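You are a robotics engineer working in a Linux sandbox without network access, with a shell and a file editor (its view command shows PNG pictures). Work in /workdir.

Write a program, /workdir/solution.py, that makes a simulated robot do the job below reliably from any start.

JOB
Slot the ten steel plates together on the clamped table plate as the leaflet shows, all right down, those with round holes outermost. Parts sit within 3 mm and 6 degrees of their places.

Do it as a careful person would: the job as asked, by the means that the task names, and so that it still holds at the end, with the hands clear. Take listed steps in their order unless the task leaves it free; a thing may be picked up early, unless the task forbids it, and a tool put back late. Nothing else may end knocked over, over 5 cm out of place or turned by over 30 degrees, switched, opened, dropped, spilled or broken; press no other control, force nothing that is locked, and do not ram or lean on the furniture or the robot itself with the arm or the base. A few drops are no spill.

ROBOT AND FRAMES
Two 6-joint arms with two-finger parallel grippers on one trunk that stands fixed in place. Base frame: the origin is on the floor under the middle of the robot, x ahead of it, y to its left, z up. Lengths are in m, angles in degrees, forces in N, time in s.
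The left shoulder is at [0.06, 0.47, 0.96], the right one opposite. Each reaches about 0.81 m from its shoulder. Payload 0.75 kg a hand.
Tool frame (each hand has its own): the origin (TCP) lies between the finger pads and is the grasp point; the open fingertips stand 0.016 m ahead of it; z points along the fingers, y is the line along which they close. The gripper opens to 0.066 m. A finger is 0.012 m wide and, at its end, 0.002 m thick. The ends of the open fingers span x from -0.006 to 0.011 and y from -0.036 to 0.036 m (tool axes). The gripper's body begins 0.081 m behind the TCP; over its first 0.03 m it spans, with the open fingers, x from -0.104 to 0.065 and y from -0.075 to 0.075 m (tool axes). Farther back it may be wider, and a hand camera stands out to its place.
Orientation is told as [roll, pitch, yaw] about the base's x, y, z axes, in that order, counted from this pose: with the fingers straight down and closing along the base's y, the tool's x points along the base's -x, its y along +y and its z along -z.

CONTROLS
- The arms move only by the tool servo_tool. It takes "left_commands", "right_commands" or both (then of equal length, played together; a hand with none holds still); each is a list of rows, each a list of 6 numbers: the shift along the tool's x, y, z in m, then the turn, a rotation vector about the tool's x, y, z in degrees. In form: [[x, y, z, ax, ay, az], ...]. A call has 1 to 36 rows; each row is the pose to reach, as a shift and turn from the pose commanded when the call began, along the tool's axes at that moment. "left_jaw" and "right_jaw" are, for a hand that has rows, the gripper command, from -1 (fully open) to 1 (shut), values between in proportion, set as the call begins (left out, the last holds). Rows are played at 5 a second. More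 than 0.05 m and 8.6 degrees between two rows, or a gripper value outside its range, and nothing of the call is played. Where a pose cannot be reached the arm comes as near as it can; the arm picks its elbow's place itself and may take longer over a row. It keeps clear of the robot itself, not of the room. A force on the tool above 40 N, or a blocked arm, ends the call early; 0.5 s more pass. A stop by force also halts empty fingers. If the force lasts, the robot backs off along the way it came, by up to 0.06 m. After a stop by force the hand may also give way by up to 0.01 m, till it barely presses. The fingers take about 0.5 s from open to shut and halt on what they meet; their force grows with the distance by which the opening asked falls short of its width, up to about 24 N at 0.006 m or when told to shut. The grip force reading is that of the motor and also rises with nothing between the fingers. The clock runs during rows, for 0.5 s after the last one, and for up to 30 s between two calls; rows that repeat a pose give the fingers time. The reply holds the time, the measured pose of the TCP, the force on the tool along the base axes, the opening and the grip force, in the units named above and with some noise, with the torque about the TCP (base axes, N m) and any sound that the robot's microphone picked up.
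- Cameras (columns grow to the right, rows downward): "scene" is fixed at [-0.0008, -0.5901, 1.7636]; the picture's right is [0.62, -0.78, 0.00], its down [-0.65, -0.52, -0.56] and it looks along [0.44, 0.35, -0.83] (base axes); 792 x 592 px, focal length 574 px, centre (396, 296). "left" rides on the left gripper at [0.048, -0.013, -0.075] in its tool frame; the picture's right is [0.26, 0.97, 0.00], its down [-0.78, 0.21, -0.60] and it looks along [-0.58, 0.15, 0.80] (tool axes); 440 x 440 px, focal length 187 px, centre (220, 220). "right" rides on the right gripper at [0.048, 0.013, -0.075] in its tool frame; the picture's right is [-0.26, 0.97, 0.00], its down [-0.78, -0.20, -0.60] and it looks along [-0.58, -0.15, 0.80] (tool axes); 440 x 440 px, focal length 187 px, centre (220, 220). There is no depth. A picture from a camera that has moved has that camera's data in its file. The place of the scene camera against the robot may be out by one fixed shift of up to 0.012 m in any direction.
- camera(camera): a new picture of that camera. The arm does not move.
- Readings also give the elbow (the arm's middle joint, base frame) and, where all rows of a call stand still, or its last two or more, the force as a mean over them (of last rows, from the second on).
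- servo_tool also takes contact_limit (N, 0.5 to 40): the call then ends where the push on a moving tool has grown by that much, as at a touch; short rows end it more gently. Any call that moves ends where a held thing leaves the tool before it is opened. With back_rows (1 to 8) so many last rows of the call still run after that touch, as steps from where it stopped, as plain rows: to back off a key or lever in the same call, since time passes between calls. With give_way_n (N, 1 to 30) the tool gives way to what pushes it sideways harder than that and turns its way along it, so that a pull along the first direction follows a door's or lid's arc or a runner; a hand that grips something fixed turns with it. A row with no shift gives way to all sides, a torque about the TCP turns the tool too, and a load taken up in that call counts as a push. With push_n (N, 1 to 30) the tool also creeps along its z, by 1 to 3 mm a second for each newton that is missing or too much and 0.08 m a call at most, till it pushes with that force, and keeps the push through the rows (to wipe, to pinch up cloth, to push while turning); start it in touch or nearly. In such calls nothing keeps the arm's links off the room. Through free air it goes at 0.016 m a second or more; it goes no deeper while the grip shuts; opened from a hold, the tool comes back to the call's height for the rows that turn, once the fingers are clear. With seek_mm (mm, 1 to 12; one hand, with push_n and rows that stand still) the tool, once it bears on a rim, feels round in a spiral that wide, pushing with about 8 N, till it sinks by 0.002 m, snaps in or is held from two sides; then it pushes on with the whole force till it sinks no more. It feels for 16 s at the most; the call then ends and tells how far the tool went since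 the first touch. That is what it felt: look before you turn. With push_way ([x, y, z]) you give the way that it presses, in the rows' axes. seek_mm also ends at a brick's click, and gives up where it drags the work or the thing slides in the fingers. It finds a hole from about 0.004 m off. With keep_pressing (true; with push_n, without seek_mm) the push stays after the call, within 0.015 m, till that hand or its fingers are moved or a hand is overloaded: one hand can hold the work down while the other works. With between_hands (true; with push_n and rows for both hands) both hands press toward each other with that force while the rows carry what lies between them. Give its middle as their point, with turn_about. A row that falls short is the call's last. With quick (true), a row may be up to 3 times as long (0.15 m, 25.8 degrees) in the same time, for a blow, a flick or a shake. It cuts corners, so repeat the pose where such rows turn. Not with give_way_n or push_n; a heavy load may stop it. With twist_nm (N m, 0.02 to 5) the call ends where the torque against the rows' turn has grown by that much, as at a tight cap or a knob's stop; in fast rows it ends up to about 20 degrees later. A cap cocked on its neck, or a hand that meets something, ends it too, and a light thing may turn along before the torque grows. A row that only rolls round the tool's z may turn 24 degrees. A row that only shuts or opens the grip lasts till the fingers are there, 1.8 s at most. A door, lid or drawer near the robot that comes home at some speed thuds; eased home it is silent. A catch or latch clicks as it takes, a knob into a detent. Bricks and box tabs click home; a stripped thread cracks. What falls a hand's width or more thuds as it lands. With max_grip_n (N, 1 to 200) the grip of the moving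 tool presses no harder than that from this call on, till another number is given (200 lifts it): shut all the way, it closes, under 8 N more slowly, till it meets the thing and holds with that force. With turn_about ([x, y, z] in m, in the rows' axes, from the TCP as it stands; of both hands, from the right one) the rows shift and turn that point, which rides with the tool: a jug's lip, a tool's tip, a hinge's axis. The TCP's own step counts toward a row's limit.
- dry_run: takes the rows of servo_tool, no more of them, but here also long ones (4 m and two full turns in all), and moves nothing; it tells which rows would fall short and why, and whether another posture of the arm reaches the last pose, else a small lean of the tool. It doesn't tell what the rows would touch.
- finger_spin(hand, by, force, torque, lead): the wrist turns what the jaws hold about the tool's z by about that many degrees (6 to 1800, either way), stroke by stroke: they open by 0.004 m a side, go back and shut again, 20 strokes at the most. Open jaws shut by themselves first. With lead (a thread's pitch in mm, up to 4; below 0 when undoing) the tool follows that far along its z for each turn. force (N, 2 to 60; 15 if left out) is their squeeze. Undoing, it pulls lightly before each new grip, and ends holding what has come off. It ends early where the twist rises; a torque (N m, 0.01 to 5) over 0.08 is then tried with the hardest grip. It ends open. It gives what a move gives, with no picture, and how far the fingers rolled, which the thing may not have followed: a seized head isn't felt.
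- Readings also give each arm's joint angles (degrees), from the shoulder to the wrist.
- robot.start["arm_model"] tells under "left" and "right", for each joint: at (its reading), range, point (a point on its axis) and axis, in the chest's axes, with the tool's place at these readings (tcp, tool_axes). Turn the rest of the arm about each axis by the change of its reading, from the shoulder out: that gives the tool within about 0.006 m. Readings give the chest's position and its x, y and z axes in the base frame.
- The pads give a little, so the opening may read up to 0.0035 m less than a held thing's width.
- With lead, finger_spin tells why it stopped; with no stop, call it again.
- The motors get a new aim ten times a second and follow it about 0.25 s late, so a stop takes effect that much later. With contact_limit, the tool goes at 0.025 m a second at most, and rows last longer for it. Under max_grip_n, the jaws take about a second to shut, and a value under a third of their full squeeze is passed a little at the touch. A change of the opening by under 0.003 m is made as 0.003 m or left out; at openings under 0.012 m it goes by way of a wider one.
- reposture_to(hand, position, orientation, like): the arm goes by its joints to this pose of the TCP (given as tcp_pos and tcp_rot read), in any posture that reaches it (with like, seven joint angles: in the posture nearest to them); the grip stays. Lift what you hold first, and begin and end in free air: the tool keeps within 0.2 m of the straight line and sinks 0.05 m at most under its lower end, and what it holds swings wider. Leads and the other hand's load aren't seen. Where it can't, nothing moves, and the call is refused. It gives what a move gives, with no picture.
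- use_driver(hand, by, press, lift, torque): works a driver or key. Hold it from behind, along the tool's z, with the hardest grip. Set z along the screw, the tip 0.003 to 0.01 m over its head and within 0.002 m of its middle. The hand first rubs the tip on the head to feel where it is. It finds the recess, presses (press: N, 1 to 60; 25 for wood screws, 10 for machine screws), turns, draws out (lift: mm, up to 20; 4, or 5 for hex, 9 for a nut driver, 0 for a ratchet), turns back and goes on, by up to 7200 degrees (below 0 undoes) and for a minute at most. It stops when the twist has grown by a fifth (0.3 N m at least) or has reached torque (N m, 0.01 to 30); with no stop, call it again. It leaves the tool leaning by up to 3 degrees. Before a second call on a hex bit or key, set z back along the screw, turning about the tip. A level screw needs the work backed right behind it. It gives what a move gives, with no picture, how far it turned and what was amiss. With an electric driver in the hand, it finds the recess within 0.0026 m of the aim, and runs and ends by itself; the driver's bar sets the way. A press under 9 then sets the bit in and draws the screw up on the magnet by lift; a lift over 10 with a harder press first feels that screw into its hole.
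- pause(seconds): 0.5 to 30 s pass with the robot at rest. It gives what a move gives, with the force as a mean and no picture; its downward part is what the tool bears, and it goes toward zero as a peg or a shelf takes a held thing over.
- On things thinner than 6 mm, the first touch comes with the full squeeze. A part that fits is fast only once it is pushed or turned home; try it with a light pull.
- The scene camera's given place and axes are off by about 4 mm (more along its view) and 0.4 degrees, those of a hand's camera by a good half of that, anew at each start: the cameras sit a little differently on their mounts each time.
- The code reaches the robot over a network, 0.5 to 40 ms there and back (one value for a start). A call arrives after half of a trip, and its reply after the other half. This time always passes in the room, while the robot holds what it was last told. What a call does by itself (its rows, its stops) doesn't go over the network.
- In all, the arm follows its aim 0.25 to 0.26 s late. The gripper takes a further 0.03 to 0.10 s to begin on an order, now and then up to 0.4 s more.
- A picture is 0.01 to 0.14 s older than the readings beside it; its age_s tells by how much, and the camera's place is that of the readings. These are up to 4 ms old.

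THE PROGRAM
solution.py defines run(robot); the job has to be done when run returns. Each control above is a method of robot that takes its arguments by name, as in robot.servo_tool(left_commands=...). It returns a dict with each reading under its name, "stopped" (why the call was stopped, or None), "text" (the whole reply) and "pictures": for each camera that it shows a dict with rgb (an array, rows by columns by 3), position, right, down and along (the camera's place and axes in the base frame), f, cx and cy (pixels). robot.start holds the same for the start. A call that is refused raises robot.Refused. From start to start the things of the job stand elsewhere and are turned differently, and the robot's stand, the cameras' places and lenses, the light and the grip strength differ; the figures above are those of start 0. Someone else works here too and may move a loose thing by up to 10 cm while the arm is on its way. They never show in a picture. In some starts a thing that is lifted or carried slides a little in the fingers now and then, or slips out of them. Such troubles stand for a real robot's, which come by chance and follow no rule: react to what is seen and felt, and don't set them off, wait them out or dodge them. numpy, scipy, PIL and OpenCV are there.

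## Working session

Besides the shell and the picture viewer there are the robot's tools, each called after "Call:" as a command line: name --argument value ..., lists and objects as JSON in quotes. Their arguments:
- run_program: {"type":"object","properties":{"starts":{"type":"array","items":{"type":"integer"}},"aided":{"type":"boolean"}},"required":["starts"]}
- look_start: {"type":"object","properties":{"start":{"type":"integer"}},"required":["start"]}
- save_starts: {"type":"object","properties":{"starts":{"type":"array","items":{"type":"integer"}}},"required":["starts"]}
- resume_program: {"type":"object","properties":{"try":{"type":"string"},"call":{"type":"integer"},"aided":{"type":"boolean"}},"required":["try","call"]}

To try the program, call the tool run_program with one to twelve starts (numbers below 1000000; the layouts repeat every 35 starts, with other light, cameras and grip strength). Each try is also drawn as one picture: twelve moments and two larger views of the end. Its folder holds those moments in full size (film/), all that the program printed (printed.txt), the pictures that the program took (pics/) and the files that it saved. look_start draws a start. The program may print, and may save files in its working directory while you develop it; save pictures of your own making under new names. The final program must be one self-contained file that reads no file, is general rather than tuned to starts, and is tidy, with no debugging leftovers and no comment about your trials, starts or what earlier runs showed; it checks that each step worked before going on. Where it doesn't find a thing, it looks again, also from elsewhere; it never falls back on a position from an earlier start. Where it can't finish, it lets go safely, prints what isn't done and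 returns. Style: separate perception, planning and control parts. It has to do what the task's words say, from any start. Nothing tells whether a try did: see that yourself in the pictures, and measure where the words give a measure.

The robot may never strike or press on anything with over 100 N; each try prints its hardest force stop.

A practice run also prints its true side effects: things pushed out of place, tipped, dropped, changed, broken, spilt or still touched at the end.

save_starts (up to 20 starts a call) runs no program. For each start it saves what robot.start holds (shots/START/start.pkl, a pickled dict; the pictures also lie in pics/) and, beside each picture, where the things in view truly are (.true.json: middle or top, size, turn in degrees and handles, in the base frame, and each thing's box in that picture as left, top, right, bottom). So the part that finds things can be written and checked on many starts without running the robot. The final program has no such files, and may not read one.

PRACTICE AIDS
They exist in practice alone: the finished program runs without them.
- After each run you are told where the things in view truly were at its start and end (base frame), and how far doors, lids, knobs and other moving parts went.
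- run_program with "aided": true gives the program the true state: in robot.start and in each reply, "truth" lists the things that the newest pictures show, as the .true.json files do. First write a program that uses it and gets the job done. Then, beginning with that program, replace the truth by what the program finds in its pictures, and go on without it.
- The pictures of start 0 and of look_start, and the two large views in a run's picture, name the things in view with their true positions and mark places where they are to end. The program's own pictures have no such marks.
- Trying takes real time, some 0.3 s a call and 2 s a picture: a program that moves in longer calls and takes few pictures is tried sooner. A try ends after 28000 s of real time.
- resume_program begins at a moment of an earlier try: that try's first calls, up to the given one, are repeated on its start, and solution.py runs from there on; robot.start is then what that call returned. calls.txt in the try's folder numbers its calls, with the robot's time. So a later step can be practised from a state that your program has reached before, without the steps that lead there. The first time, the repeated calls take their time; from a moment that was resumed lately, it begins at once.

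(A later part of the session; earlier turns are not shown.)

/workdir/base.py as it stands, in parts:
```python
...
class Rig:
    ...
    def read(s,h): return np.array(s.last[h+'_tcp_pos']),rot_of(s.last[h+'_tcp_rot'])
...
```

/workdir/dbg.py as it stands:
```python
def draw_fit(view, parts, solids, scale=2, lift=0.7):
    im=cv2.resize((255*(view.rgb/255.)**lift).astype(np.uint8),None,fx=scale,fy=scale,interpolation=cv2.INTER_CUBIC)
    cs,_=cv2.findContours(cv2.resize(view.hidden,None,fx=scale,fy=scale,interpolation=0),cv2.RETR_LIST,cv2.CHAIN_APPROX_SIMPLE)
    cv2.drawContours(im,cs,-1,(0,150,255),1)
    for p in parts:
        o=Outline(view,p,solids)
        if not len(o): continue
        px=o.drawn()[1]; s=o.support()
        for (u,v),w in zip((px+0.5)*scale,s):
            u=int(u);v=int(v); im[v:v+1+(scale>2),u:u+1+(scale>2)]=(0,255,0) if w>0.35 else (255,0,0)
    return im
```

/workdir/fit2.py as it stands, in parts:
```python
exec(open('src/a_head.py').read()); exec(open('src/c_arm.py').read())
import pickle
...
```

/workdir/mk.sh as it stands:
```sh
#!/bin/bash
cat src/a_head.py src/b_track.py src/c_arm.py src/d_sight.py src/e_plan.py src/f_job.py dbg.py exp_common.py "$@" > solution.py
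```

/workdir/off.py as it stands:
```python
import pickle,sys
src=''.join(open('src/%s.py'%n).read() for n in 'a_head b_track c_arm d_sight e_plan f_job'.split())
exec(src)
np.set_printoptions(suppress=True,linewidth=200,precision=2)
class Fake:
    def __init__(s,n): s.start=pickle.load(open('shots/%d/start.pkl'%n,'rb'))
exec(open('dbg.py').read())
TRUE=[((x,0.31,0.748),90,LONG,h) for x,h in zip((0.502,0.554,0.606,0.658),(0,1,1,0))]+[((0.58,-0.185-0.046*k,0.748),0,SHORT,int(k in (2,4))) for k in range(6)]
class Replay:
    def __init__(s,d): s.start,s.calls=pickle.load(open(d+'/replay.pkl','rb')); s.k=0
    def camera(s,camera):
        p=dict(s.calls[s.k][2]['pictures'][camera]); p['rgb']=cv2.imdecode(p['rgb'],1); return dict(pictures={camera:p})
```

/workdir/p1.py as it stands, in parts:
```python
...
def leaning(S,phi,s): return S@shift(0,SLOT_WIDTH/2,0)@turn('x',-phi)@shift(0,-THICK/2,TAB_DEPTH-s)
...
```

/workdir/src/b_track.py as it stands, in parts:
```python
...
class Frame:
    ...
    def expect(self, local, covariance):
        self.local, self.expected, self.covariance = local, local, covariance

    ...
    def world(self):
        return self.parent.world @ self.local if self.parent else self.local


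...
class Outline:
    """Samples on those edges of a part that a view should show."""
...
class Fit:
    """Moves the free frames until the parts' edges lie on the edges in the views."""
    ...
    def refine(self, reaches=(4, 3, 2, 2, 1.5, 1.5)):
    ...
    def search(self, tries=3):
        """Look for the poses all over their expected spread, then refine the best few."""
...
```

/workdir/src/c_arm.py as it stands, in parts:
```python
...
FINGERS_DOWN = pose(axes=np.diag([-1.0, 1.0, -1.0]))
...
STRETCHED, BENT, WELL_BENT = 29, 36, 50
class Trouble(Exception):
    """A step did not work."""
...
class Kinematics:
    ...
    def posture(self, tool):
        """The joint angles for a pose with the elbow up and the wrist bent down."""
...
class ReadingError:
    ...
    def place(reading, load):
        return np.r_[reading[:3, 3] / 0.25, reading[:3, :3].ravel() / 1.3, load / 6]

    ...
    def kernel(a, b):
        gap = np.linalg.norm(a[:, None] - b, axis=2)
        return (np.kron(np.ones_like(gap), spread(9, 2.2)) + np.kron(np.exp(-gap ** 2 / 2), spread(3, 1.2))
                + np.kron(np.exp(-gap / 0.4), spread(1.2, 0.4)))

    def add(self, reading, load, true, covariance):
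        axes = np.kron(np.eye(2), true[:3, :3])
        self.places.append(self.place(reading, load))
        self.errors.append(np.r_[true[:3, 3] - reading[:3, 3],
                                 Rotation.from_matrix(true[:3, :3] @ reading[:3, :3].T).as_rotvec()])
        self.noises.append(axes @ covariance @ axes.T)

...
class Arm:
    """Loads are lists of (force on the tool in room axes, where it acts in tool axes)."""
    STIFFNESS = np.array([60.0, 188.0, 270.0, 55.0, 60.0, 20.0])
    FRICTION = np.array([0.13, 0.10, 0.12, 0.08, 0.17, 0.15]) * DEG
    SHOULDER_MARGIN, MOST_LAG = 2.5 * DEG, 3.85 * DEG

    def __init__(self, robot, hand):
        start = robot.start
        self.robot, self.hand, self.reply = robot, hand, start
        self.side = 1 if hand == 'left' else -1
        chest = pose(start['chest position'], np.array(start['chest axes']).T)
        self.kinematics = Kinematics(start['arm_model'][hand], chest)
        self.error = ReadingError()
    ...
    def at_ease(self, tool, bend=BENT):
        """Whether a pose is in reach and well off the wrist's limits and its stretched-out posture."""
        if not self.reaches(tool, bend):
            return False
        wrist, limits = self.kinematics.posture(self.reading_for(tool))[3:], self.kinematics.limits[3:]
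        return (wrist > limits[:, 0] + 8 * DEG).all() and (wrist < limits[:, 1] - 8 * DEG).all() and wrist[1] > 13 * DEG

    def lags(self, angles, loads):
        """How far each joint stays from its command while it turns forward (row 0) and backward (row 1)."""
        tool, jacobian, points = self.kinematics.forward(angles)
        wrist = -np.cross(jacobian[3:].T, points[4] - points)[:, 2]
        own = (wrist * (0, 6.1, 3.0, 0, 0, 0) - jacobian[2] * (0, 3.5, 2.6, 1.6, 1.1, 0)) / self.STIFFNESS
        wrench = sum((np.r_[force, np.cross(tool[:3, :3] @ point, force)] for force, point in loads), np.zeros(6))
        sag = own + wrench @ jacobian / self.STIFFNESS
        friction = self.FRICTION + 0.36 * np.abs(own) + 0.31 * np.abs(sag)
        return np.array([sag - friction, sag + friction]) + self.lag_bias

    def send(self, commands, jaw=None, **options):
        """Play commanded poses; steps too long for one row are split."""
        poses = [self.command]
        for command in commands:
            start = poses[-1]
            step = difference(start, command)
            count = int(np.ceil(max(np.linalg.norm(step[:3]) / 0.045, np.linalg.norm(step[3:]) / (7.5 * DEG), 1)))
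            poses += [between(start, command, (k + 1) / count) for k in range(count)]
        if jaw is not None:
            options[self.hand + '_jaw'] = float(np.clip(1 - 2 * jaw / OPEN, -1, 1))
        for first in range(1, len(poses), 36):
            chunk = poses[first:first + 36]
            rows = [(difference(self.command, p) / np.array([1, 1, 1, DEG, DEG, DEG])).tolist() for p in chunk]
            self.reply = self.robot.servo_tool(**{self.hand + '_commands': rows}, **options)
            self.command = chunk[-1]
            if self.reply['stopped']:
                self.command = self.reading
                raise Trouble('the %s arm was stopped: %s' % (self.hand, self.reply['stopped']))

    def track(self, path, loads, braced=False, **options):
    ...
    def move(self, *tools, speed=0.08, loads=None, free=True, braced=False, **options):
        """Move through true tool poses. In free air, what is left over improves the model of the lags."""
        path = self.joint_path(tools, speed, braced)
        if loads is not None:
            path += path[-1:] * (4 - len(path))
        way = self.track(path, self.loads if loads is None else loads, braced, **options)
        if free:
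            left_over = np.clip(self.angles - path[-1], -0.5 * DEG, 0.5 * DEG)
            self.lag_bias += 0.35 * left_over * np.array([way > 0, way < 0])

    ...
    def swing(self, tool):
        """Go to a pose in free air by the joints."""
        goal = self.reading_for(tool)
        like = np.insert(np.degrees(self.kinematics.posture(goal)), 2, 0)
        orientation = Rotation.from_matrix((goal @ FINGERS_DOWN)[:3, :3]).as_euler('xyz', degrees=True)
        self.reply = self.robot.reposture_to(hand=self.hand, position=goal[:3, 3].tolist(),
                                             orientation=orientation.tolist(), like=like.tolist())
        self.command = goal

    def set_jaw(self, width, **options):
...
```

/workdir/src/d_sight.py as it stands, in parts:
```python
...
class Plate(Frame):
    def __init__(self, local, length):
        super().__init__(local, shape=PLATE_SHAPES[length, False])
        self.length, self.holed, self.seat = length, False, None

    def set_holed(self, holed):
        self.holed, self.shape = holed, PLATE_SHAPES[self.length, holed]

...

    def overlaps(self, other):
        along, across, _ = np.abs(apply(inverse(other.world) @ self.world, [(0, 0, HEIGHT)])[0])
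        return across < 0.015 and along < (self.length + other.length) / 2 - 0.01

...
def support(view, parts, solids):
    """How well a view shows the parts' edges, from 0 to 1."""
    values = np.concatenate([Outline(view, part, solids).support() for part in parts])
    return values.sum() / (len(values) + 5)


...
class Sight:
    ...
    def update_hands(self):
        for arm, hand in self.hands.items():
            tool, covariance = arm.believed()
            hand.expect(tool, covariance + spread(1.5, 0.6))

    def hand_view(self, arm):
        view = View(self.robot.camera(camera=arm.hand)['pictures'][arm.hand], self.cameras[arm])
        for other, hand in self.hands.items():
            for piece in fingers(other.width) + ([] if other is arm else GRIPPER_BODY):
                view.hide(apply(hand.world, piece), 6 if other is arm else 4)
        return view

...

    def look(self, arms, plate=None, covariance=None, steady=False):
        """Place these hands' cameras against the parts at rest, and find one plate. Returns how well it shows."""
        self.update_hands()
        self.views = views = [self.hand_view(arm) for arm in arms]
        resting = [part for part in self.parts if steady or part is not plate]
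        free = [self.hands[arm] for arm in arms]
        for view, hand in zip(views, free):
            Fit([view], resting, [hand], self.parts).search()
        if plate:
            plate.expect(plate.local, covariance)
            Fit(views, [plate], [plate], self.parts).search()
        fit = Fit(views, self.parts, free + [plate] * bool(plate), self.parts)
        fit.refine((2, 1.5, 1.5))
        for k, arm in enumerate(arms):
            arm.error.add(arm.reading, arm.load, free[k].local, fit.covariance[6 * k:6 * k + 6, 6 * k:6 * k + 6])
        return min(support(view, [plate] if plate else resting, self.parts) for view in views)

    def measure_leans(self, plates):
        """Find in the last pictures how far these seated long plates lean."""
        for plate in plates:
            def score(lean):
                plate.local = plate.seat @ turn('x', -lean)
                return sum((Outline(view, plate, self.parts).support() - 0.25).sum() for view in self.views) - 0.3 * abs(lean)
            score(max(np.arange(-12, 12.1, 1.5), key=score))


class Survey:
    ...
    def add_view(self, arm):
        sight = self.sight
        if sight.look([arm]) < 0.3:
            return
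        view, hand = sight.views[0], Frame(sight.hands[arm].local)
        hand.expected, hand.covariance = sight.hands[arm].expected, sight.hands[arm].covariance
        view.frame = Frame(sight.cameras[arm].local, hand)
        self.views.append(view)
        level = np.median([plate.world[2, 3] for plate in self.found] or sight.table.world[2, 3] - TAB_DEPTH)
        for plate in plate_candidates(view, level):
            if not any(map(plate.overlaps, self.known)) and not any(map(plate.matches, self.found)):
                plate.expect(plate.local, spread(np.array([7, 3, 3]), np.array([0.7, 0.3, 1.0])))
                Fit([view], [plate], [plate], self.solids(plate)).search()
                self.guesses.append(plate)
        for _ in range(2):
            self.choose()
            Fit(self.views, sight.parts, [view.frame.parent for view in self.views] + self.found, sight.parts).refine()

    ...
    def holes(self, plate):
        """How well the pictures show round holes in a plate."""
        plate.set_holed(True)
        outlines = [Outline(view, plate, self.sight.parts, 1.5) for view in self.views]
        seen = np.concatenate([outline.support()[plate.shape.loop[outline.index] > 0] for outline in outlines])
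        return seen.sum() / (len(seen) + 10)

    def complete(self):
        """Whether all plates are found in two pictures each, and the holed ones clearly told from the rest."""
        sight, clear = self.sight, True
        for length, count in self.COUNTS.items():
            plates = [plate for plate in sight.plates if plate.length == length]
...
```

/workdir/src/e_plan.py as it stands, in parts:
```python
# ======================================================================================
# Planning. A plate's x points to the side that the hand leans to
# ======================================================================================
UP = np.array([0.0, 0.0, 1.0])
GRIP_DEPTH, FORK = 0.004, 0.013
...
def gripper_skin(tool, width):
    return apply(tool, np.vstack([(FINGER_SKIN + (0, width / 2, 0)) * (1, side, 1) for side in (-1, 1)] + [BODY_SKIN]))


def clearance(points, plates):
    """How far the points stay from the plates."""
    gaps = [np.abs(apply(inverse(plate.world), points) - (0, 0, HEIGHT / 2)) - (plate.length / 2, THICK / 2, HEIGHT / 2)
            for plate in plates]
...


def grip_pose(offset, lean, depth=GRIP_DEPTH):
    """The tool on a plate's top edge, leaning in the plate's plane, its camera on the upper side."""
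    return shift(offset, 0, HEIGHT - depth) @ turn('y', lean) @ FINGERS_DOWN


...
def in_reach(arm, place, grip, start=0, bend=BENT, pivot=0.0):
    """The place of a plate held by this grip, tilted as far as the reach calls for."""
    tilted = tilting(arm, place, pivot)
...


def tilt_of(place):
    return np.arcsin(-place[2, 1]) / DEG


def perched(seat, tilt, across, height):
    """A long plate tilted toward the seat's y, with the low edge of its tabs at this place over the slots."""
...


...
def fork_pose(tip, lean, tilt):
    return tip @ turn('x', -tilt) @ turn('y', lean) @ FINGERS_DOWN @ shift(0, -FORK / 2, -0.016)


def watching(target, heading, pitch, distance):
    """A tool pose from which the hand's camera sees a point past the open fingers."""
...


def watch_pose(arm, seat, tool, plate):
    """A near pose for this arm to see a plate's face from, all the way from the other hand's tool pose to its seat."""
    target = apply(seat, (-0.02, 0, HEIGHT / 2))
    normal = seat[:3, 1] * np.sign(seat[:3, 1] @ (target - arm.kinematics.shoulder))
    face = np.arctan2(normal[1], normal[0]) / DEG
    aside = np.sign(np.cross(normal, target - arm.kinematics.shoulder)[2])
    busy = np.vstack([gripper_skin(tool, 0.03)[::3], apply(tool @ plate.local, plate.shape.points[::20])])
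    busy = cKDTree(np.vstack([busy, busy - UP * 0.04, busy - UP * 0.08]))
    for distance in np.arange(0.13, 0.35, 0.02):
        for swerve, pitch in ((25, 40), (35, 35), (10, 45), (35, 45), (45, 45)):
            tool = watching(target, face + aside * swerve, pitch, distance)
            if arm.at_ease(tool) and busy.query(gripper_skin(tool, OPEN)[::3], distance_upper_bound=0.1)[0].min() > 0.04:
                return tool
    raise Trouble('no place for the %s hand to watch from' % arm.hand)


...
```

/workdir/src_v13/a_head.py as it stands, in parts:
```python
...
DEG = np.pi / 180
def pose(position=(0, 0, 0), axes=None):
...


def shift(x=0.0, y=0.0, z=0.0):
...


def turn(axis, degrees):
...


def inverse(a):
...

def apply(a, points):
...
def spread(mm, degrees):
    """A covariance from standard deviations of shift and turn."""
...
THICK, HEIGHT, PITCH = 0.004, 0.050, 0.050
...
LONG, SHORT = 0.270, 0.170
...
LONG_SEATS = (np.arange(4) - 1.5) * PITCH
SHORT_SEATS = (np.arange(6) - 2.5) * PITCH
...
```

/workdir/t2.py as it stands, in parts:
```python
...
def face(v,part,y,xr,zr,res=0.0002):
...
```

```bash
cd /workdir; cat > t10.py <<'E'
exec(open('off.py').read())
r=Fake(2); L,R=Arm(r,'left'),Arm(r,'right')
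table=pose((0.58,0.005,0.754))
def row(name,a,place,off,leans=(20,26,32,38,42,46),bend=BENT,pivot=0):
    out=[]
    for lean in leans:
        g=grip_pose(off,lean)
        try: P=in_reach(a,place,g,0,bend,pivot)
        except Trouble: out.append(' '*24); continue
        q=a.kinematics.posture(P@g); t=np.arccos(P[2,2])/DEG
        w=2.5 if off>0.04 else 4.1
        lag=a.lags(q,[(-w*UP,apply(inverse(g),(0,0,0.025)))])[1,1]/DEG
        out.append('%s%2.0f s%2.0f e%2.0f %4.0f %3.0f %.1f'%(' ' if a.at_ease(P@g,bend) else '!',t,*np.degrees(q[1:5]),lag))
    print('%-12s'%name,'|'.join(out))
for k in range(6): row('pick %d'%k,R,pose((0.58,-0.185-0.046*k,0.748))@turn('z',180),0.046)
for k in range(4): row('R seat %d'%k,R,table@shift(0,SHORT_SEATS[k])@turn('z',180),0.046)
for k in range(2,6): row('L seat %d'%k,L,table@shift(0,SHORT_SEATS[k])@turn('z',180),0.046)
for y in (0,0.05):
  for a in (R,L):
    for b in (BENT,WELL_BENT): row('%s st%.2f %d'%(a.hand[0],y,b),a,table@shift(0,y,0.025)@turn('z',180),0.046,bend=b,pivot=0.025)
for x in (0.502,0.554,0.606,0.658): row('long %.3f'%x,L,pose((x,0.31,0.748))@turn('z',90),0.02)
for k in range(4): row('seat %d'%k,L,perched(table@shift(LONG_SEATS[k])@turn('z',90),0,0,0),0.02)
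E
python3 t10.py
```

```text
pick 0         0 s42 e81  -17  42 3.2|  0 s40 e86  -27  35 3.2|  0 s39 e91  -40  30 3.1|  0 s39 e95  -58  27 3.1|  0 s39 e97  -71  27 3.0|  0 s39 e99  -83  28 3.0
pick 1         0 s38 e89  -17  37 3.1|  0 s36 e94  -27  30 3.0|  0 s35 e98  -43  25 3.0|  0 s35 e102  -65  22 2.9|  0 s35 e104  -81  23 2.9|  0 s36 e106  -95  25 2.9
pick 2         0 s34 e95  -16  33 3.0|  0 s33 e100  -27  26 2.9|  0 s32 e105  -46  20 2.8|  0 s32 e108  -74  18 2.8|  0 s32 e111  -93  19 2.8|  0 s33 e113 -108  22 2.7
pick 3         0 s32 e100  -14  30 2.9|  0 s31 e105  -25  22 2.8|  0 s30 e110  -48  15 2.7|  0 s30 e113  -86  14 2.7|  0 s30 e116 -109  16 2.7|  0 s31 e118 -124  21 2.6
pick 4         0 s30 e104  -11  27 2.8|  0 s29 e109  -21  18 2.7|! 0 s28 e113  -47  11 2.7|! 0 s28 e117 -101  10 2.6|  0 s28 e119 -128  14 2.6|  0 s29 e121 -141  19 2.6
pick 5       ! 0 s29 e106   -6  25 2.7|  0 s28 e111  -13  16 2.7|! 0 s27 e115  -37   7 2.6|! 0 s27 e119 -126   7 2.6|! 0 s27 e122 -150  12 2.5|  0 s28 e124 -158  19 2.5
R seat 0       0 s48 e67  -17  51 3.4|  0 s46 e72  -25  44 3.4|  0 s45 e77  -36  39 3.3|  0 s44 e81  -49  35 3.3|  0 s44 e84  -58  34 3.3|  0 s44 e86  -68  34 3.2
R seat 1       0 s56 e51  -16  59 3.6|  0 s54 e58  -24  52 3.6|  0 s52 e64  -33  46 3.5|  0 s51 e68  -43  42 3.5|  0 s50 e71  -51  41 3.5|  0 s50 e73  -60  40 3.4
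R seat 2       5 s64 e36  -13  63 3.8|  1 s64 e37  -21  62 3.8|  0 s62 e44  -29  57 3.7|  0 s60 e50  -39  51 3.7|  0 s59 e54  -45  49 3.7|  0 s58 e57  -52  47 3.6
R seat 3      18 s65 e37   -4  53 3.9| 14 s65 e36  -14  52 3.9| 10 s66 e37  -24  52 3.9|  7 s66 e37  -34  52 3.9|  5 s67 e37  -40  53 3.8|  4 s67 e38  -46  52 3.8
L seat 2      15 s64 e37   -6  55 3.8| 11 s65 e37  -16  54 3.8|  8 s65 e37  -25  54 3.8|  4 s67 e37  -35  55 3.8|  2 s67 e37  -41  55 3.8|  1 s67 e39  -47  54 3.8
L seat 3       2 s64 e36  -14  65 3.8|  0 s62 e41  -22  61 3.7|  0 s59 e49  -30  54 3.7|  0 s58 e55  -40  49 3.7|  0 s57 e58  -47  47 3.6|  0 s57 e61  -54  45 3.6
L seat 4       0 s55 e54  -16  57 3.6|  0 s52 e61  -24  50 3.5|  0 s50 e67  -33  45 3.5|  0 s49 e71  -44  41 3.4|  0 s49 e74  -53  39 3.4|  0 s49 e76  -61  39 3.4
L seat 5       0 s47 e69  -17  49 3.4|  0 s45 e75  -25  43 3.3|  0 s44 e80  -36  38 3.3|  0 s43 e84  -50  34 3.3|  0 s43 e86  -60  33 3.2|  0 s43 e88  -70  33 3.2
r st0.00 36   13 s62 e36   -7  59 3.8|  8 s62 e37  -17  59 3.8|  4 s63 e36  -26  59 3.8|  0 s64 e37  -35  60 3.8|  0 s62 e42  -41  56 3.8|  0 s61 e46  -47  53 3.8
r st0.00 50   21 s56 e50   -0  45 3.8| 16 s56 e51  -12  45 3.8| 12 s56 e50  -24  46 3.8|  8 s57 e50  -35  47 3.7|  5 s58 e50  -42  48 3.7|  4 s59 e51  -48  49 3.7
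l st0.00 36   10 s61 e37   -9  61 3.8|  5 s62 e36  -18  61 3.8|  1 s63 e36  -27  62 3.8|  0 s61 e43  -36  57 3.8|  0 s60 e47  -42  54 3.7|  0 s59 e51  -49  51 3.7
l st0.00 50   18 s55 e51   -2  47 3.7| 14 s55 e51  -14  48 3.7|  9 s56 e50  -25  48 3.7|  5 s57 e51  -36  49 3.7|  2 s58 e51  -42  50 3.7|  0 s59 e51  -49  51 3.7
r st0.05 36   28 s63 e37    4  46 3.9| 23 s64 e36   -8  47 3.9| 19 s64 e37  -19  46 3.9| 16 s65 e36  -30  47 3.9| 15 s65 e37  -37  47 3.9| 12 s66 e36  -43  48 3.9
r st0.05 50   36 s58 e51   17  32 3.9| 32 s58 e50   -1  32 3.9| 28 s58 e51  -16  32 3.9| 25 s59 e51  -31  33 3.8| 23 s60 e50  -40  34 3.8| 22 s60 e51  -49  35 3.8
l st0.05 36    0 s58 e43  -16  66 3.7|  0 s54 e52  -22  58 3.6|  0 s52 e58  -31  51 3.6|  0 s51 e64  -40  47 3.5|  0 s50 e67  -47  45 3.5|  0 s50 e69  -55  43 3.5
l st0.05 50    5 s54 e50  -13  59 3.6|  0 s54 e52  -22  58 3.6|  0 s52 e58  -31  51 3.6|  0 s51 e64  -40  47 3.5|  0 s50 e67  -47  45 3.5|  0 s50 e69  -55  43 3.5
long 0.502     0 s34 e96   26  50 3.1|  0 s35 e97   34  51 3.0|  0 s36 e97   42  53 3.0|  0 s37 e97   49  55 3.0|  0 s38 e97   53  57 3.0|  0 s40 e97   56  60 3.0
long 0.554     0 s42 e80   24  57 3.4|  0 s43 e81   31  57 3.4|  0 s44 e82   38  59 3.4|  0 s45 e82   45  61 3.3|  0 s46 e82   49  63 3.3|  0 s47 e82   53  64 3.3
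long 0.606     0 s52 e60   22  66 3.7|  0 s53 e61   29  66 3.7|  0 s53 e62   35  67 3.7|  0 s54 e62   42  68 3.7|  0 s55 e62   46  69 3.7|  0 s56 e62   50  71 3.7
long 0.658     3 s64 e37   20  74 4.0|  2 s65 e37   27  75 4.0|  2 s66 e36   33  76 4.0|  2 s67 e36   39  77 4.0|  2 s67 e38   43  77 4.0|  4 s67 e40   48  76 4.0
seat 0         0 s61 e41   17  66 4.1|  0 s57 e49   24  59 4.0|  0 s55 e55   32  53 4.0|  0 s54 e60   41  49 4.0|  0 s54 e63   48  47 3.9|  0 s54 e65   55  46 3.9
seat 1        10 s63 e37   10  60 4.2|  7 s64 e37   19  59 4.2|  4 s65 e37   28  60 4.2|  1 s66 e37   36  60 4.2|  0 s65 e40   42  57 4.2|  0 s64 e44   49  55 4.2
seat 2        23 s65 e36    2  49 4.3| 20 s65 e37   13  48 4.3| 17 s66 e37   23  48 4.3| 15 s67 e36   33  49 4.3| 14 s67 e37   40  49 4.3| 13 s67 e39   46  48 4.3
seat 3        38 s67 e37  -10  34 4.4| 34 s67 e38    4  33 4.4| 32 s67 e38   19  32 4.4| 32 s67 e40   33  32 4.4| 32 s67 e41   44  31 4.4| 33 s67 e43   54  31 4.4
```

```bash
cd /workdir; cp -r src src_v15; python3 - <<'E'
s=open('src/d_sight.py').read()
s=s.replace('''        plate.set_holed(True)
        outlines = [Outline(view, plate, self.sight.parts, 1.5) for view in self.views]
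        seen = np.concatenate([outline.support()[plate.shape.loop[outline.index] > 0] for outline in outlines])
        return seen.sum() / (len(seen) + 10)
''','''        plate.set_holed(True)
        seen = []
        for view in self.views:
            eye = apply(inverse(plate.world), view.frame.world[:3, 3])
            if abs(eye[1]) > 0.3 * np.linalg.norm(eye):
                outline = Outline(view, plate, self.sight.parts, 1.5)
                seen += list(outline.support()[plate.shape.loop[outline.index] > 0])
        return sum(seen) / (len(seen) + 10)
''')
a=s.index('    def look(self'); b=s.index('    def measure_leans')
s=s[:a]+'''    def register(self, view, hand, parts):
        """Find a hand's true pose from the parts at rest in its picture."""
        expected, covariance, results = hand.expected, hand.covariance, []
        for wider in (1, 6):
            hand.expect(expected, covariance * wider)
            Fit([view], parts, [hand], self.parts).search()
            results.append((support(view, parts, self.parts), -wider, hand.local))
            if results[-1][0] > 0.48:
                break
        seen, _, found = max(results)
        hand.local = found if seen > 0.3 else expected
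        return seen > 0.3

    def look(self, arms, plate=None, covariance=None, steady=False):
        """Place these hands' cameras against the parts at rest, and find one plate. Returns how well it shows."""
        self.update_hands()
        resting = [part for part in self.parts if steady or part is not plate]
        views = {arm: self.hand_view(arm) for arm in arms}
        arms = [arm for arm in arms if self.register(views[arm], self.hands[arm], resting)]
        self.views, free = [views[arm] for arm in arms], [self.hands[arm] for arm in arms]
        if not arms:
            return 0
        if plate:
            plate.expect(plate.local, covariance)
            Fit(self.views, [plate], [plate], self.parts).search()
        fit = Fit(self.views, self.parts, free + [plate] * bool(plate), self.parts)
        fit.refine((2, 1.5, 1.5))
        for k, arm in enumerate(arms):
            arm.error.add(arm.reading, arm.load, free[k].local, fit.covariance[6 * k:6 * k + 6, 6 * k:6 * k + 6])
        return min(support(view, [plate] if plate else resting, self.parts) for view in self.views)

'''+s[b:]
s=s.replace("        if sight.look([arm]) < 0.3:\n","        if not sight.look([arm]):\n")
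s=s.replace('''        self.length, self.holed, self.seat = length, False, None
''','''        self.length, self.holed = length, False
        self.seat, self.parked = None, False
''')
s=s.replace('''    def overlaps(self, other):''','''    def face(self, place):
        """Of the plate's two like frames, take the one that is turned least from this place."""
        if self.world[:3, 0] @ place[:3, 0] < 0:
            self.local = self.local @ turn('z', 180)

    def overlaps(self, other):''')
open('src/d_sight.py','w').write(s)

s=open('src/c_arm.py').read()
s=s.replace("spread(9, 2.2)","spread(11, 2.2)")
s=s.replace('''    SHOULDER_MARGIN, MOST_LAG''','''    RUBBING = np.array([1.0, 1.0, 0.8, 0.6, 0.65, 1.0])
    LEARNING = np.array([0.35, 0.35, 0.1, 0.2, 0.1, 0.2])
    SHOULDER_MARGIN, MOST_LAG''')
s=s.replace("friction = self.FRICTION + 0.36 * np.abs(own) + 0.31 * np.abs(sag)","friction = self.RUBBING * (self.FRICTION + 0.36 * np.abs(own) + 0.31 * np.abs(sag))")
s=s.replace("self.lag_bias += 0.35 * left_over","self.lag_bias += self.LEARNING * left_over")
s=s.replace('''            self.reply = self.robot.servo_tool(**{self.hand + '_commands': rows}, **options)
            self.command = chunk[-1]
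            if self.reply['stopped']:
                self.command = self.reading
                raise Trouble('the %s arm was stopped: %s' % (self.hand, self.reply['stopped']))
''','''            self.call(self.robot.servo_tool, chunk[-1], **{self.hand + '_commands': rows}, **options)
''')
s=s.replace('''    def send(self, commands''','''    def call(self, control, command, **arguments):
        try:
            self.reply = control(**arguments)
        except self.robot.Refused as refusal:
            raise Trouble('a move of the %s arm was refused: %s' % (self.hand, refusal))
        self.command = command
        if self.reply['stopped']:
            self.command = self.reading
            raise Trouble('the %s arm was stopped: %s' % (self.hand, self.reply['stopped']))

    def send(self, commands''')
s=s.replace('''        self.reply = self.robot.reposture_to(hand=self.hand, position=goal[:3, 3].tolist(),
                                             orientation=orientation.tolist(), like=like.tolist())
        self.command = goal
''','''        self.call(self.robot.reposture_to, goal, hand=self.hand, position=goal[:3, 3].tolist(),
                  orientation=orientation.tolist(), like=like.tolist())
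''')
open('src/c_arm.py','w').write(s)

s=open('src/e_plan.py').read()
s=s.replace("# Planning. A plate's x points to the side that the hand leans to","# Planning: grips, tilts and places. A hand leans along the plate, toward its shoulder")
s=s.replace('''def grip_pose(offset, lean, depth=GRIP_DEPTH):
    """The tool on a plate's top edge, leaning in the plate's plane, its camera on the upper side."""
    return shift(offset, 0, HEIGHT - depth) @ turn('y', lean) @ FINGERS_DOWN
''','''def leaning(lean):
    """The tool leaning in a plate's plane, its camera on the upper side."""
    return turn('y', lean) @ turn('z', 180 * (lean < 0)) @ FINGERS_DOWN


def grip_pose(offset, lean, depth=GRIP_DEPTH):
    """The tool on a plate's top edge."""
    return shift(offset, 0, HEIGHT - depth) @ leaning(lean)


def way_to(arm, place):
    """Toward which end of a plate the arm's shoulder lies: 1 or -1."""
    return np.sign(apply(inverse(place), arm.kinematics.shoulder)[0])
''')
s=s.replace("    return tip @ turn('x', -tilt) @ turn('y', lean) @ FINGERS_DOWN @ shift(0, -FORK / 2, -0.016)","    return tip @ turn('x', -tilt) @ shift(0, -FORK / 2) @ leaning(lean) @ shift(z=-0.016)")
s=s.replace("    target = apply(seat, (-0.02, 0, HEIGHT / 2))\n","    target = apply(seat, (-0.02 * np.sign(inverse(plate.local)[0, 3]), 0, HEIGHT / 2))\n")
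s=s.replace('''def tilt_of(place):''','''def choose_lean(arm, place, offset, leans):
    """The first of these leans at which the arm takes a plate and lifts it without wringing its wrist."""
    for lean in np.sign(offset) * np.array(leans):
        grip = grip_pose(offset, lean)
        tools = [in_reach(arm, shift(z=height) @ place, grip) @ grip for height in (0, 0.09)]
        if all(arm.at_ease(tool) and abs(arm.kinematics.posture(tool)[3]) < 73 * DEG for tool in tools):
            return lean
    raise Trouble('the %s hand has no good grip on a plate' % arm.hand)


def seats_in_order(table):
    """The places with the length of their plate and whether it is holed, in the leaflet's order."""
    long = [table @ shift(x) @ turn('z', 90) for x in LONG_SEATS]
    short = [table @ shift(0, y) for y in SHORT_SEATS]
    return ([(long[k], LONG, k in (0, 3)) for k in (2, 1, 3, 0)]
            + [(short[k], SHORT, k in (0, 5)) for k in (1, 4, 3, 2, 0, 5)])


def tilt_of(place):''')
s=s.replace("    return np.arcsin(-place[2, 1]) / DEG","    return np.arcsin(-place[2, 1]) / DEG")
s=s.rstrip('\n')+'''


def aside_pose(arm):
    """Out of the scene camera's way."""
    return pose(arm.kinematics.shoulder + (0.23, 0.24 * arm.side, 0.11)) @ turn('z', 45 * arm.side) @ FINGERS_DOWN


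# Where to look for plates: ahead of the table plate and to the arm's side of it, heading inward, pitch
FIRST_LOOKS = [(0, 0.09, 0, 20), (0, 0.24, 0, 38), (0, 0.33, 55, 35), (0, 0.27, -40, 32)]
FURTHER_LOOKS = [[(0, 0.28, 25, 25), (0, 0.36, 75, 40), (0, 0.22, -55, 40)],
                 [(-0.12, 0.1, 0, 15), (-0.1, 0.3, 0, 15), (0, 0.46, 0, 25), (0.06, 0.3, 10, 35)]]


def survey_poses(arm, table, looks):
    tools = [watching(table[:3, 3] + (ahead, arm.side * aside, 0.03), -arm.side * heading, pitch, 0.19)
             for ahead, aside, heading, pitch in looks]
    return [tool for tool in tools if arm.at_ease(tool)]
'''
open('src/e_plan.py','w').write(s)
E
cat > t11.py <<'E'
exec(open('off.py').read())
r=Fake(2); L,R=Arm(r,'left'),Arm(r,'right')
table=pose((0.58,0.005,0.754))
for a in (L,R):
    print(a.hand,np.degrees(a.kinematics.posture(aside_pose(a))))
    for looks in [FIRST_LOOKS]+FURTHER_LOOKS:
        for l in looks:
            T=survey_poses(a,table,[l]); print('  ',l,[(np.degrees(a.kinematics.posture(t)).round(),t[:3,3].round(2)) for t in T])
print([choose_lean(R,pose((0.58,-0.185-0.046*k,0.748)),-0.046,(42,38,34,30,26)) for k in range(6)])
P=[Plate(s,l) for s,l,h in seats_in_order(table)]
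for lean in (26,34,42):
  for depth in (0.004,0,-0.004,-0.008):
    print(lean,depth,[next(round(h*1000) for h in np.arange(0,0.05,0.002) if clearance(gripper_skin(shift(z=h)@p.world@grip_pose(-0.046,-lean,depth),FORK),[q for q in P if q is not p])>0.003) for p in P[4:6]],end=' | ')
  print()
E
python3 t11.py
```

```text
left [-46.2   -5.12  94.05  -0.    91.12  -1.25]
   (0, 0.09, 0, 20) [(array([ 43.,  43.,  43., -14.,  79.,  44.]), array([0.53, 0.1 , 0.97]))]
   (0, 0.24, 0, 38) [(array([ 38.,   9., 110., -40.,  36.,  65.]), array([0.47, 0.24, 0.94]))]
   (0, 0.33, 55, 35) [(array([ -5.,  14., 101.,  39.,  53., -81.]), array([0.52, 0.41, 0.95]))]
   (0, 0.27, -40, 32) [(array([ 41.,  29.,  74., -33.,  74.,  89.]), array([0.51, 0.22, 0.95]))]
   (0, 0.28, 25, 25) [(array([ 18.,  12.,  98.,   4.,  46., -10.]), array([0.52, 0.31, 0.96]))]
   (0, 0.36, 75, 40) [(array([ -15.,   28.,   82.,   42.,   75., -104.]), array([0.55, 0.47, 0.94]))]
   (0, 0.22, -55, 40) []
   (-0.12, 0.1, 0, 15) [(array([ 49.,  26.,  72., -12.,  73.,  52.]), array([0.43, 0.11, 0.97]))]
   (-0.1, 0.3, 0, 15) [(array([ 26.,   5., 102.,  -8.,  59.,  29.]), array([0.45, 0.3 , 0.97]))]
   (0, 0.46, 0, 25) [(array([  1.,   6., 106.,  -0.,  44.,   1.]), array([0.51, 0.46, 0.96]))]
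   (0.06, 0.3, 10, 35) [(array([ 19.,  12., 103., -10.,  30.,  16.]), array([0.54, 0.32, 0.95]))]
right [-46.22  -5.12  94.05  -0.    91.11  -1.26]
   (0, 0.09, 0, 20) [(array([ 44.,  46.,  38., -14.,  81.,  44.]), array([ 0.53, -0.08,  0.97]))]
   (0, 0.24, 0, 38) [(array([ 39.,  10., 109., -40.,  37.,  66.]), array([ 0.47, -0.24,  0.94]))]
   (0, 0.33, 55, 35) [(array([ -4.,  13., 101.,  38.,  52., -80.]), array([ 0.52, -0.4 ,  0.95]))]
   (0, 0.27, -40, 32) [(array([ 42.,  31.,  72., -33.,  75.,  90.]), array([ 0.51, -0.21,  0.95]))]
   (0, 0.28, 25, 25) [(array([19., 12., 97.,  4., 46., -8.]), array([ 0.52, -0.3 ,  0.96]))]
   (0, 0.36, 75, 40) [(array([ -14.,   28.,   83.,   42.,   74., -103.]), array([ 0.55, -0.46,  0.94]))]
   (0, 0.22, -55, 40) []
   (-0.12, 0.1, 0, 15) [(array([ 50.,  27.,  69., -12.,  74.,  52.]), array([ 0.43, -0.1 ,  0.97]))]
   (-0.1, 0.3, 0, 15) [(array([ 28.,   6., 101.,  -8.,  60.,  31.]), array([ 0.45, -0.3 ,  0.97]))]
   (0, 0.46, 0, 25) [(array([  2.,   6., 105.,  -1.,  44.,   3.]), array([ 0.51, -0.46,  0.96]))]
   (0.06, 0.3, 10, 35) [(array([ 20.,  13., 102., -12.,  31.,  19.]), array([ 0.54, -0.31,  0.95]))]
[np.float64(-42.0), np.float64(-38.0), np.float64(-34.0), np.float64(-34.0), np.float64(-30.0), np.float64(-26.0)]
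26 0.004 [0, 0] | 26 0 [0, 0] | 26 -0.004 [0, 0] | 26 -0.008 [0, 0] | 
34 0.004 [2, 2] | 34 0 [0, 0] | 34 -0.004 [0, 0] | 34 -0.008 [0, 0] | 
42 0.004 [6, 6] | 42 0 [2, 2] | 42 -0.004 [0, 0] | 42 -0.008 [0, 0] | 
```

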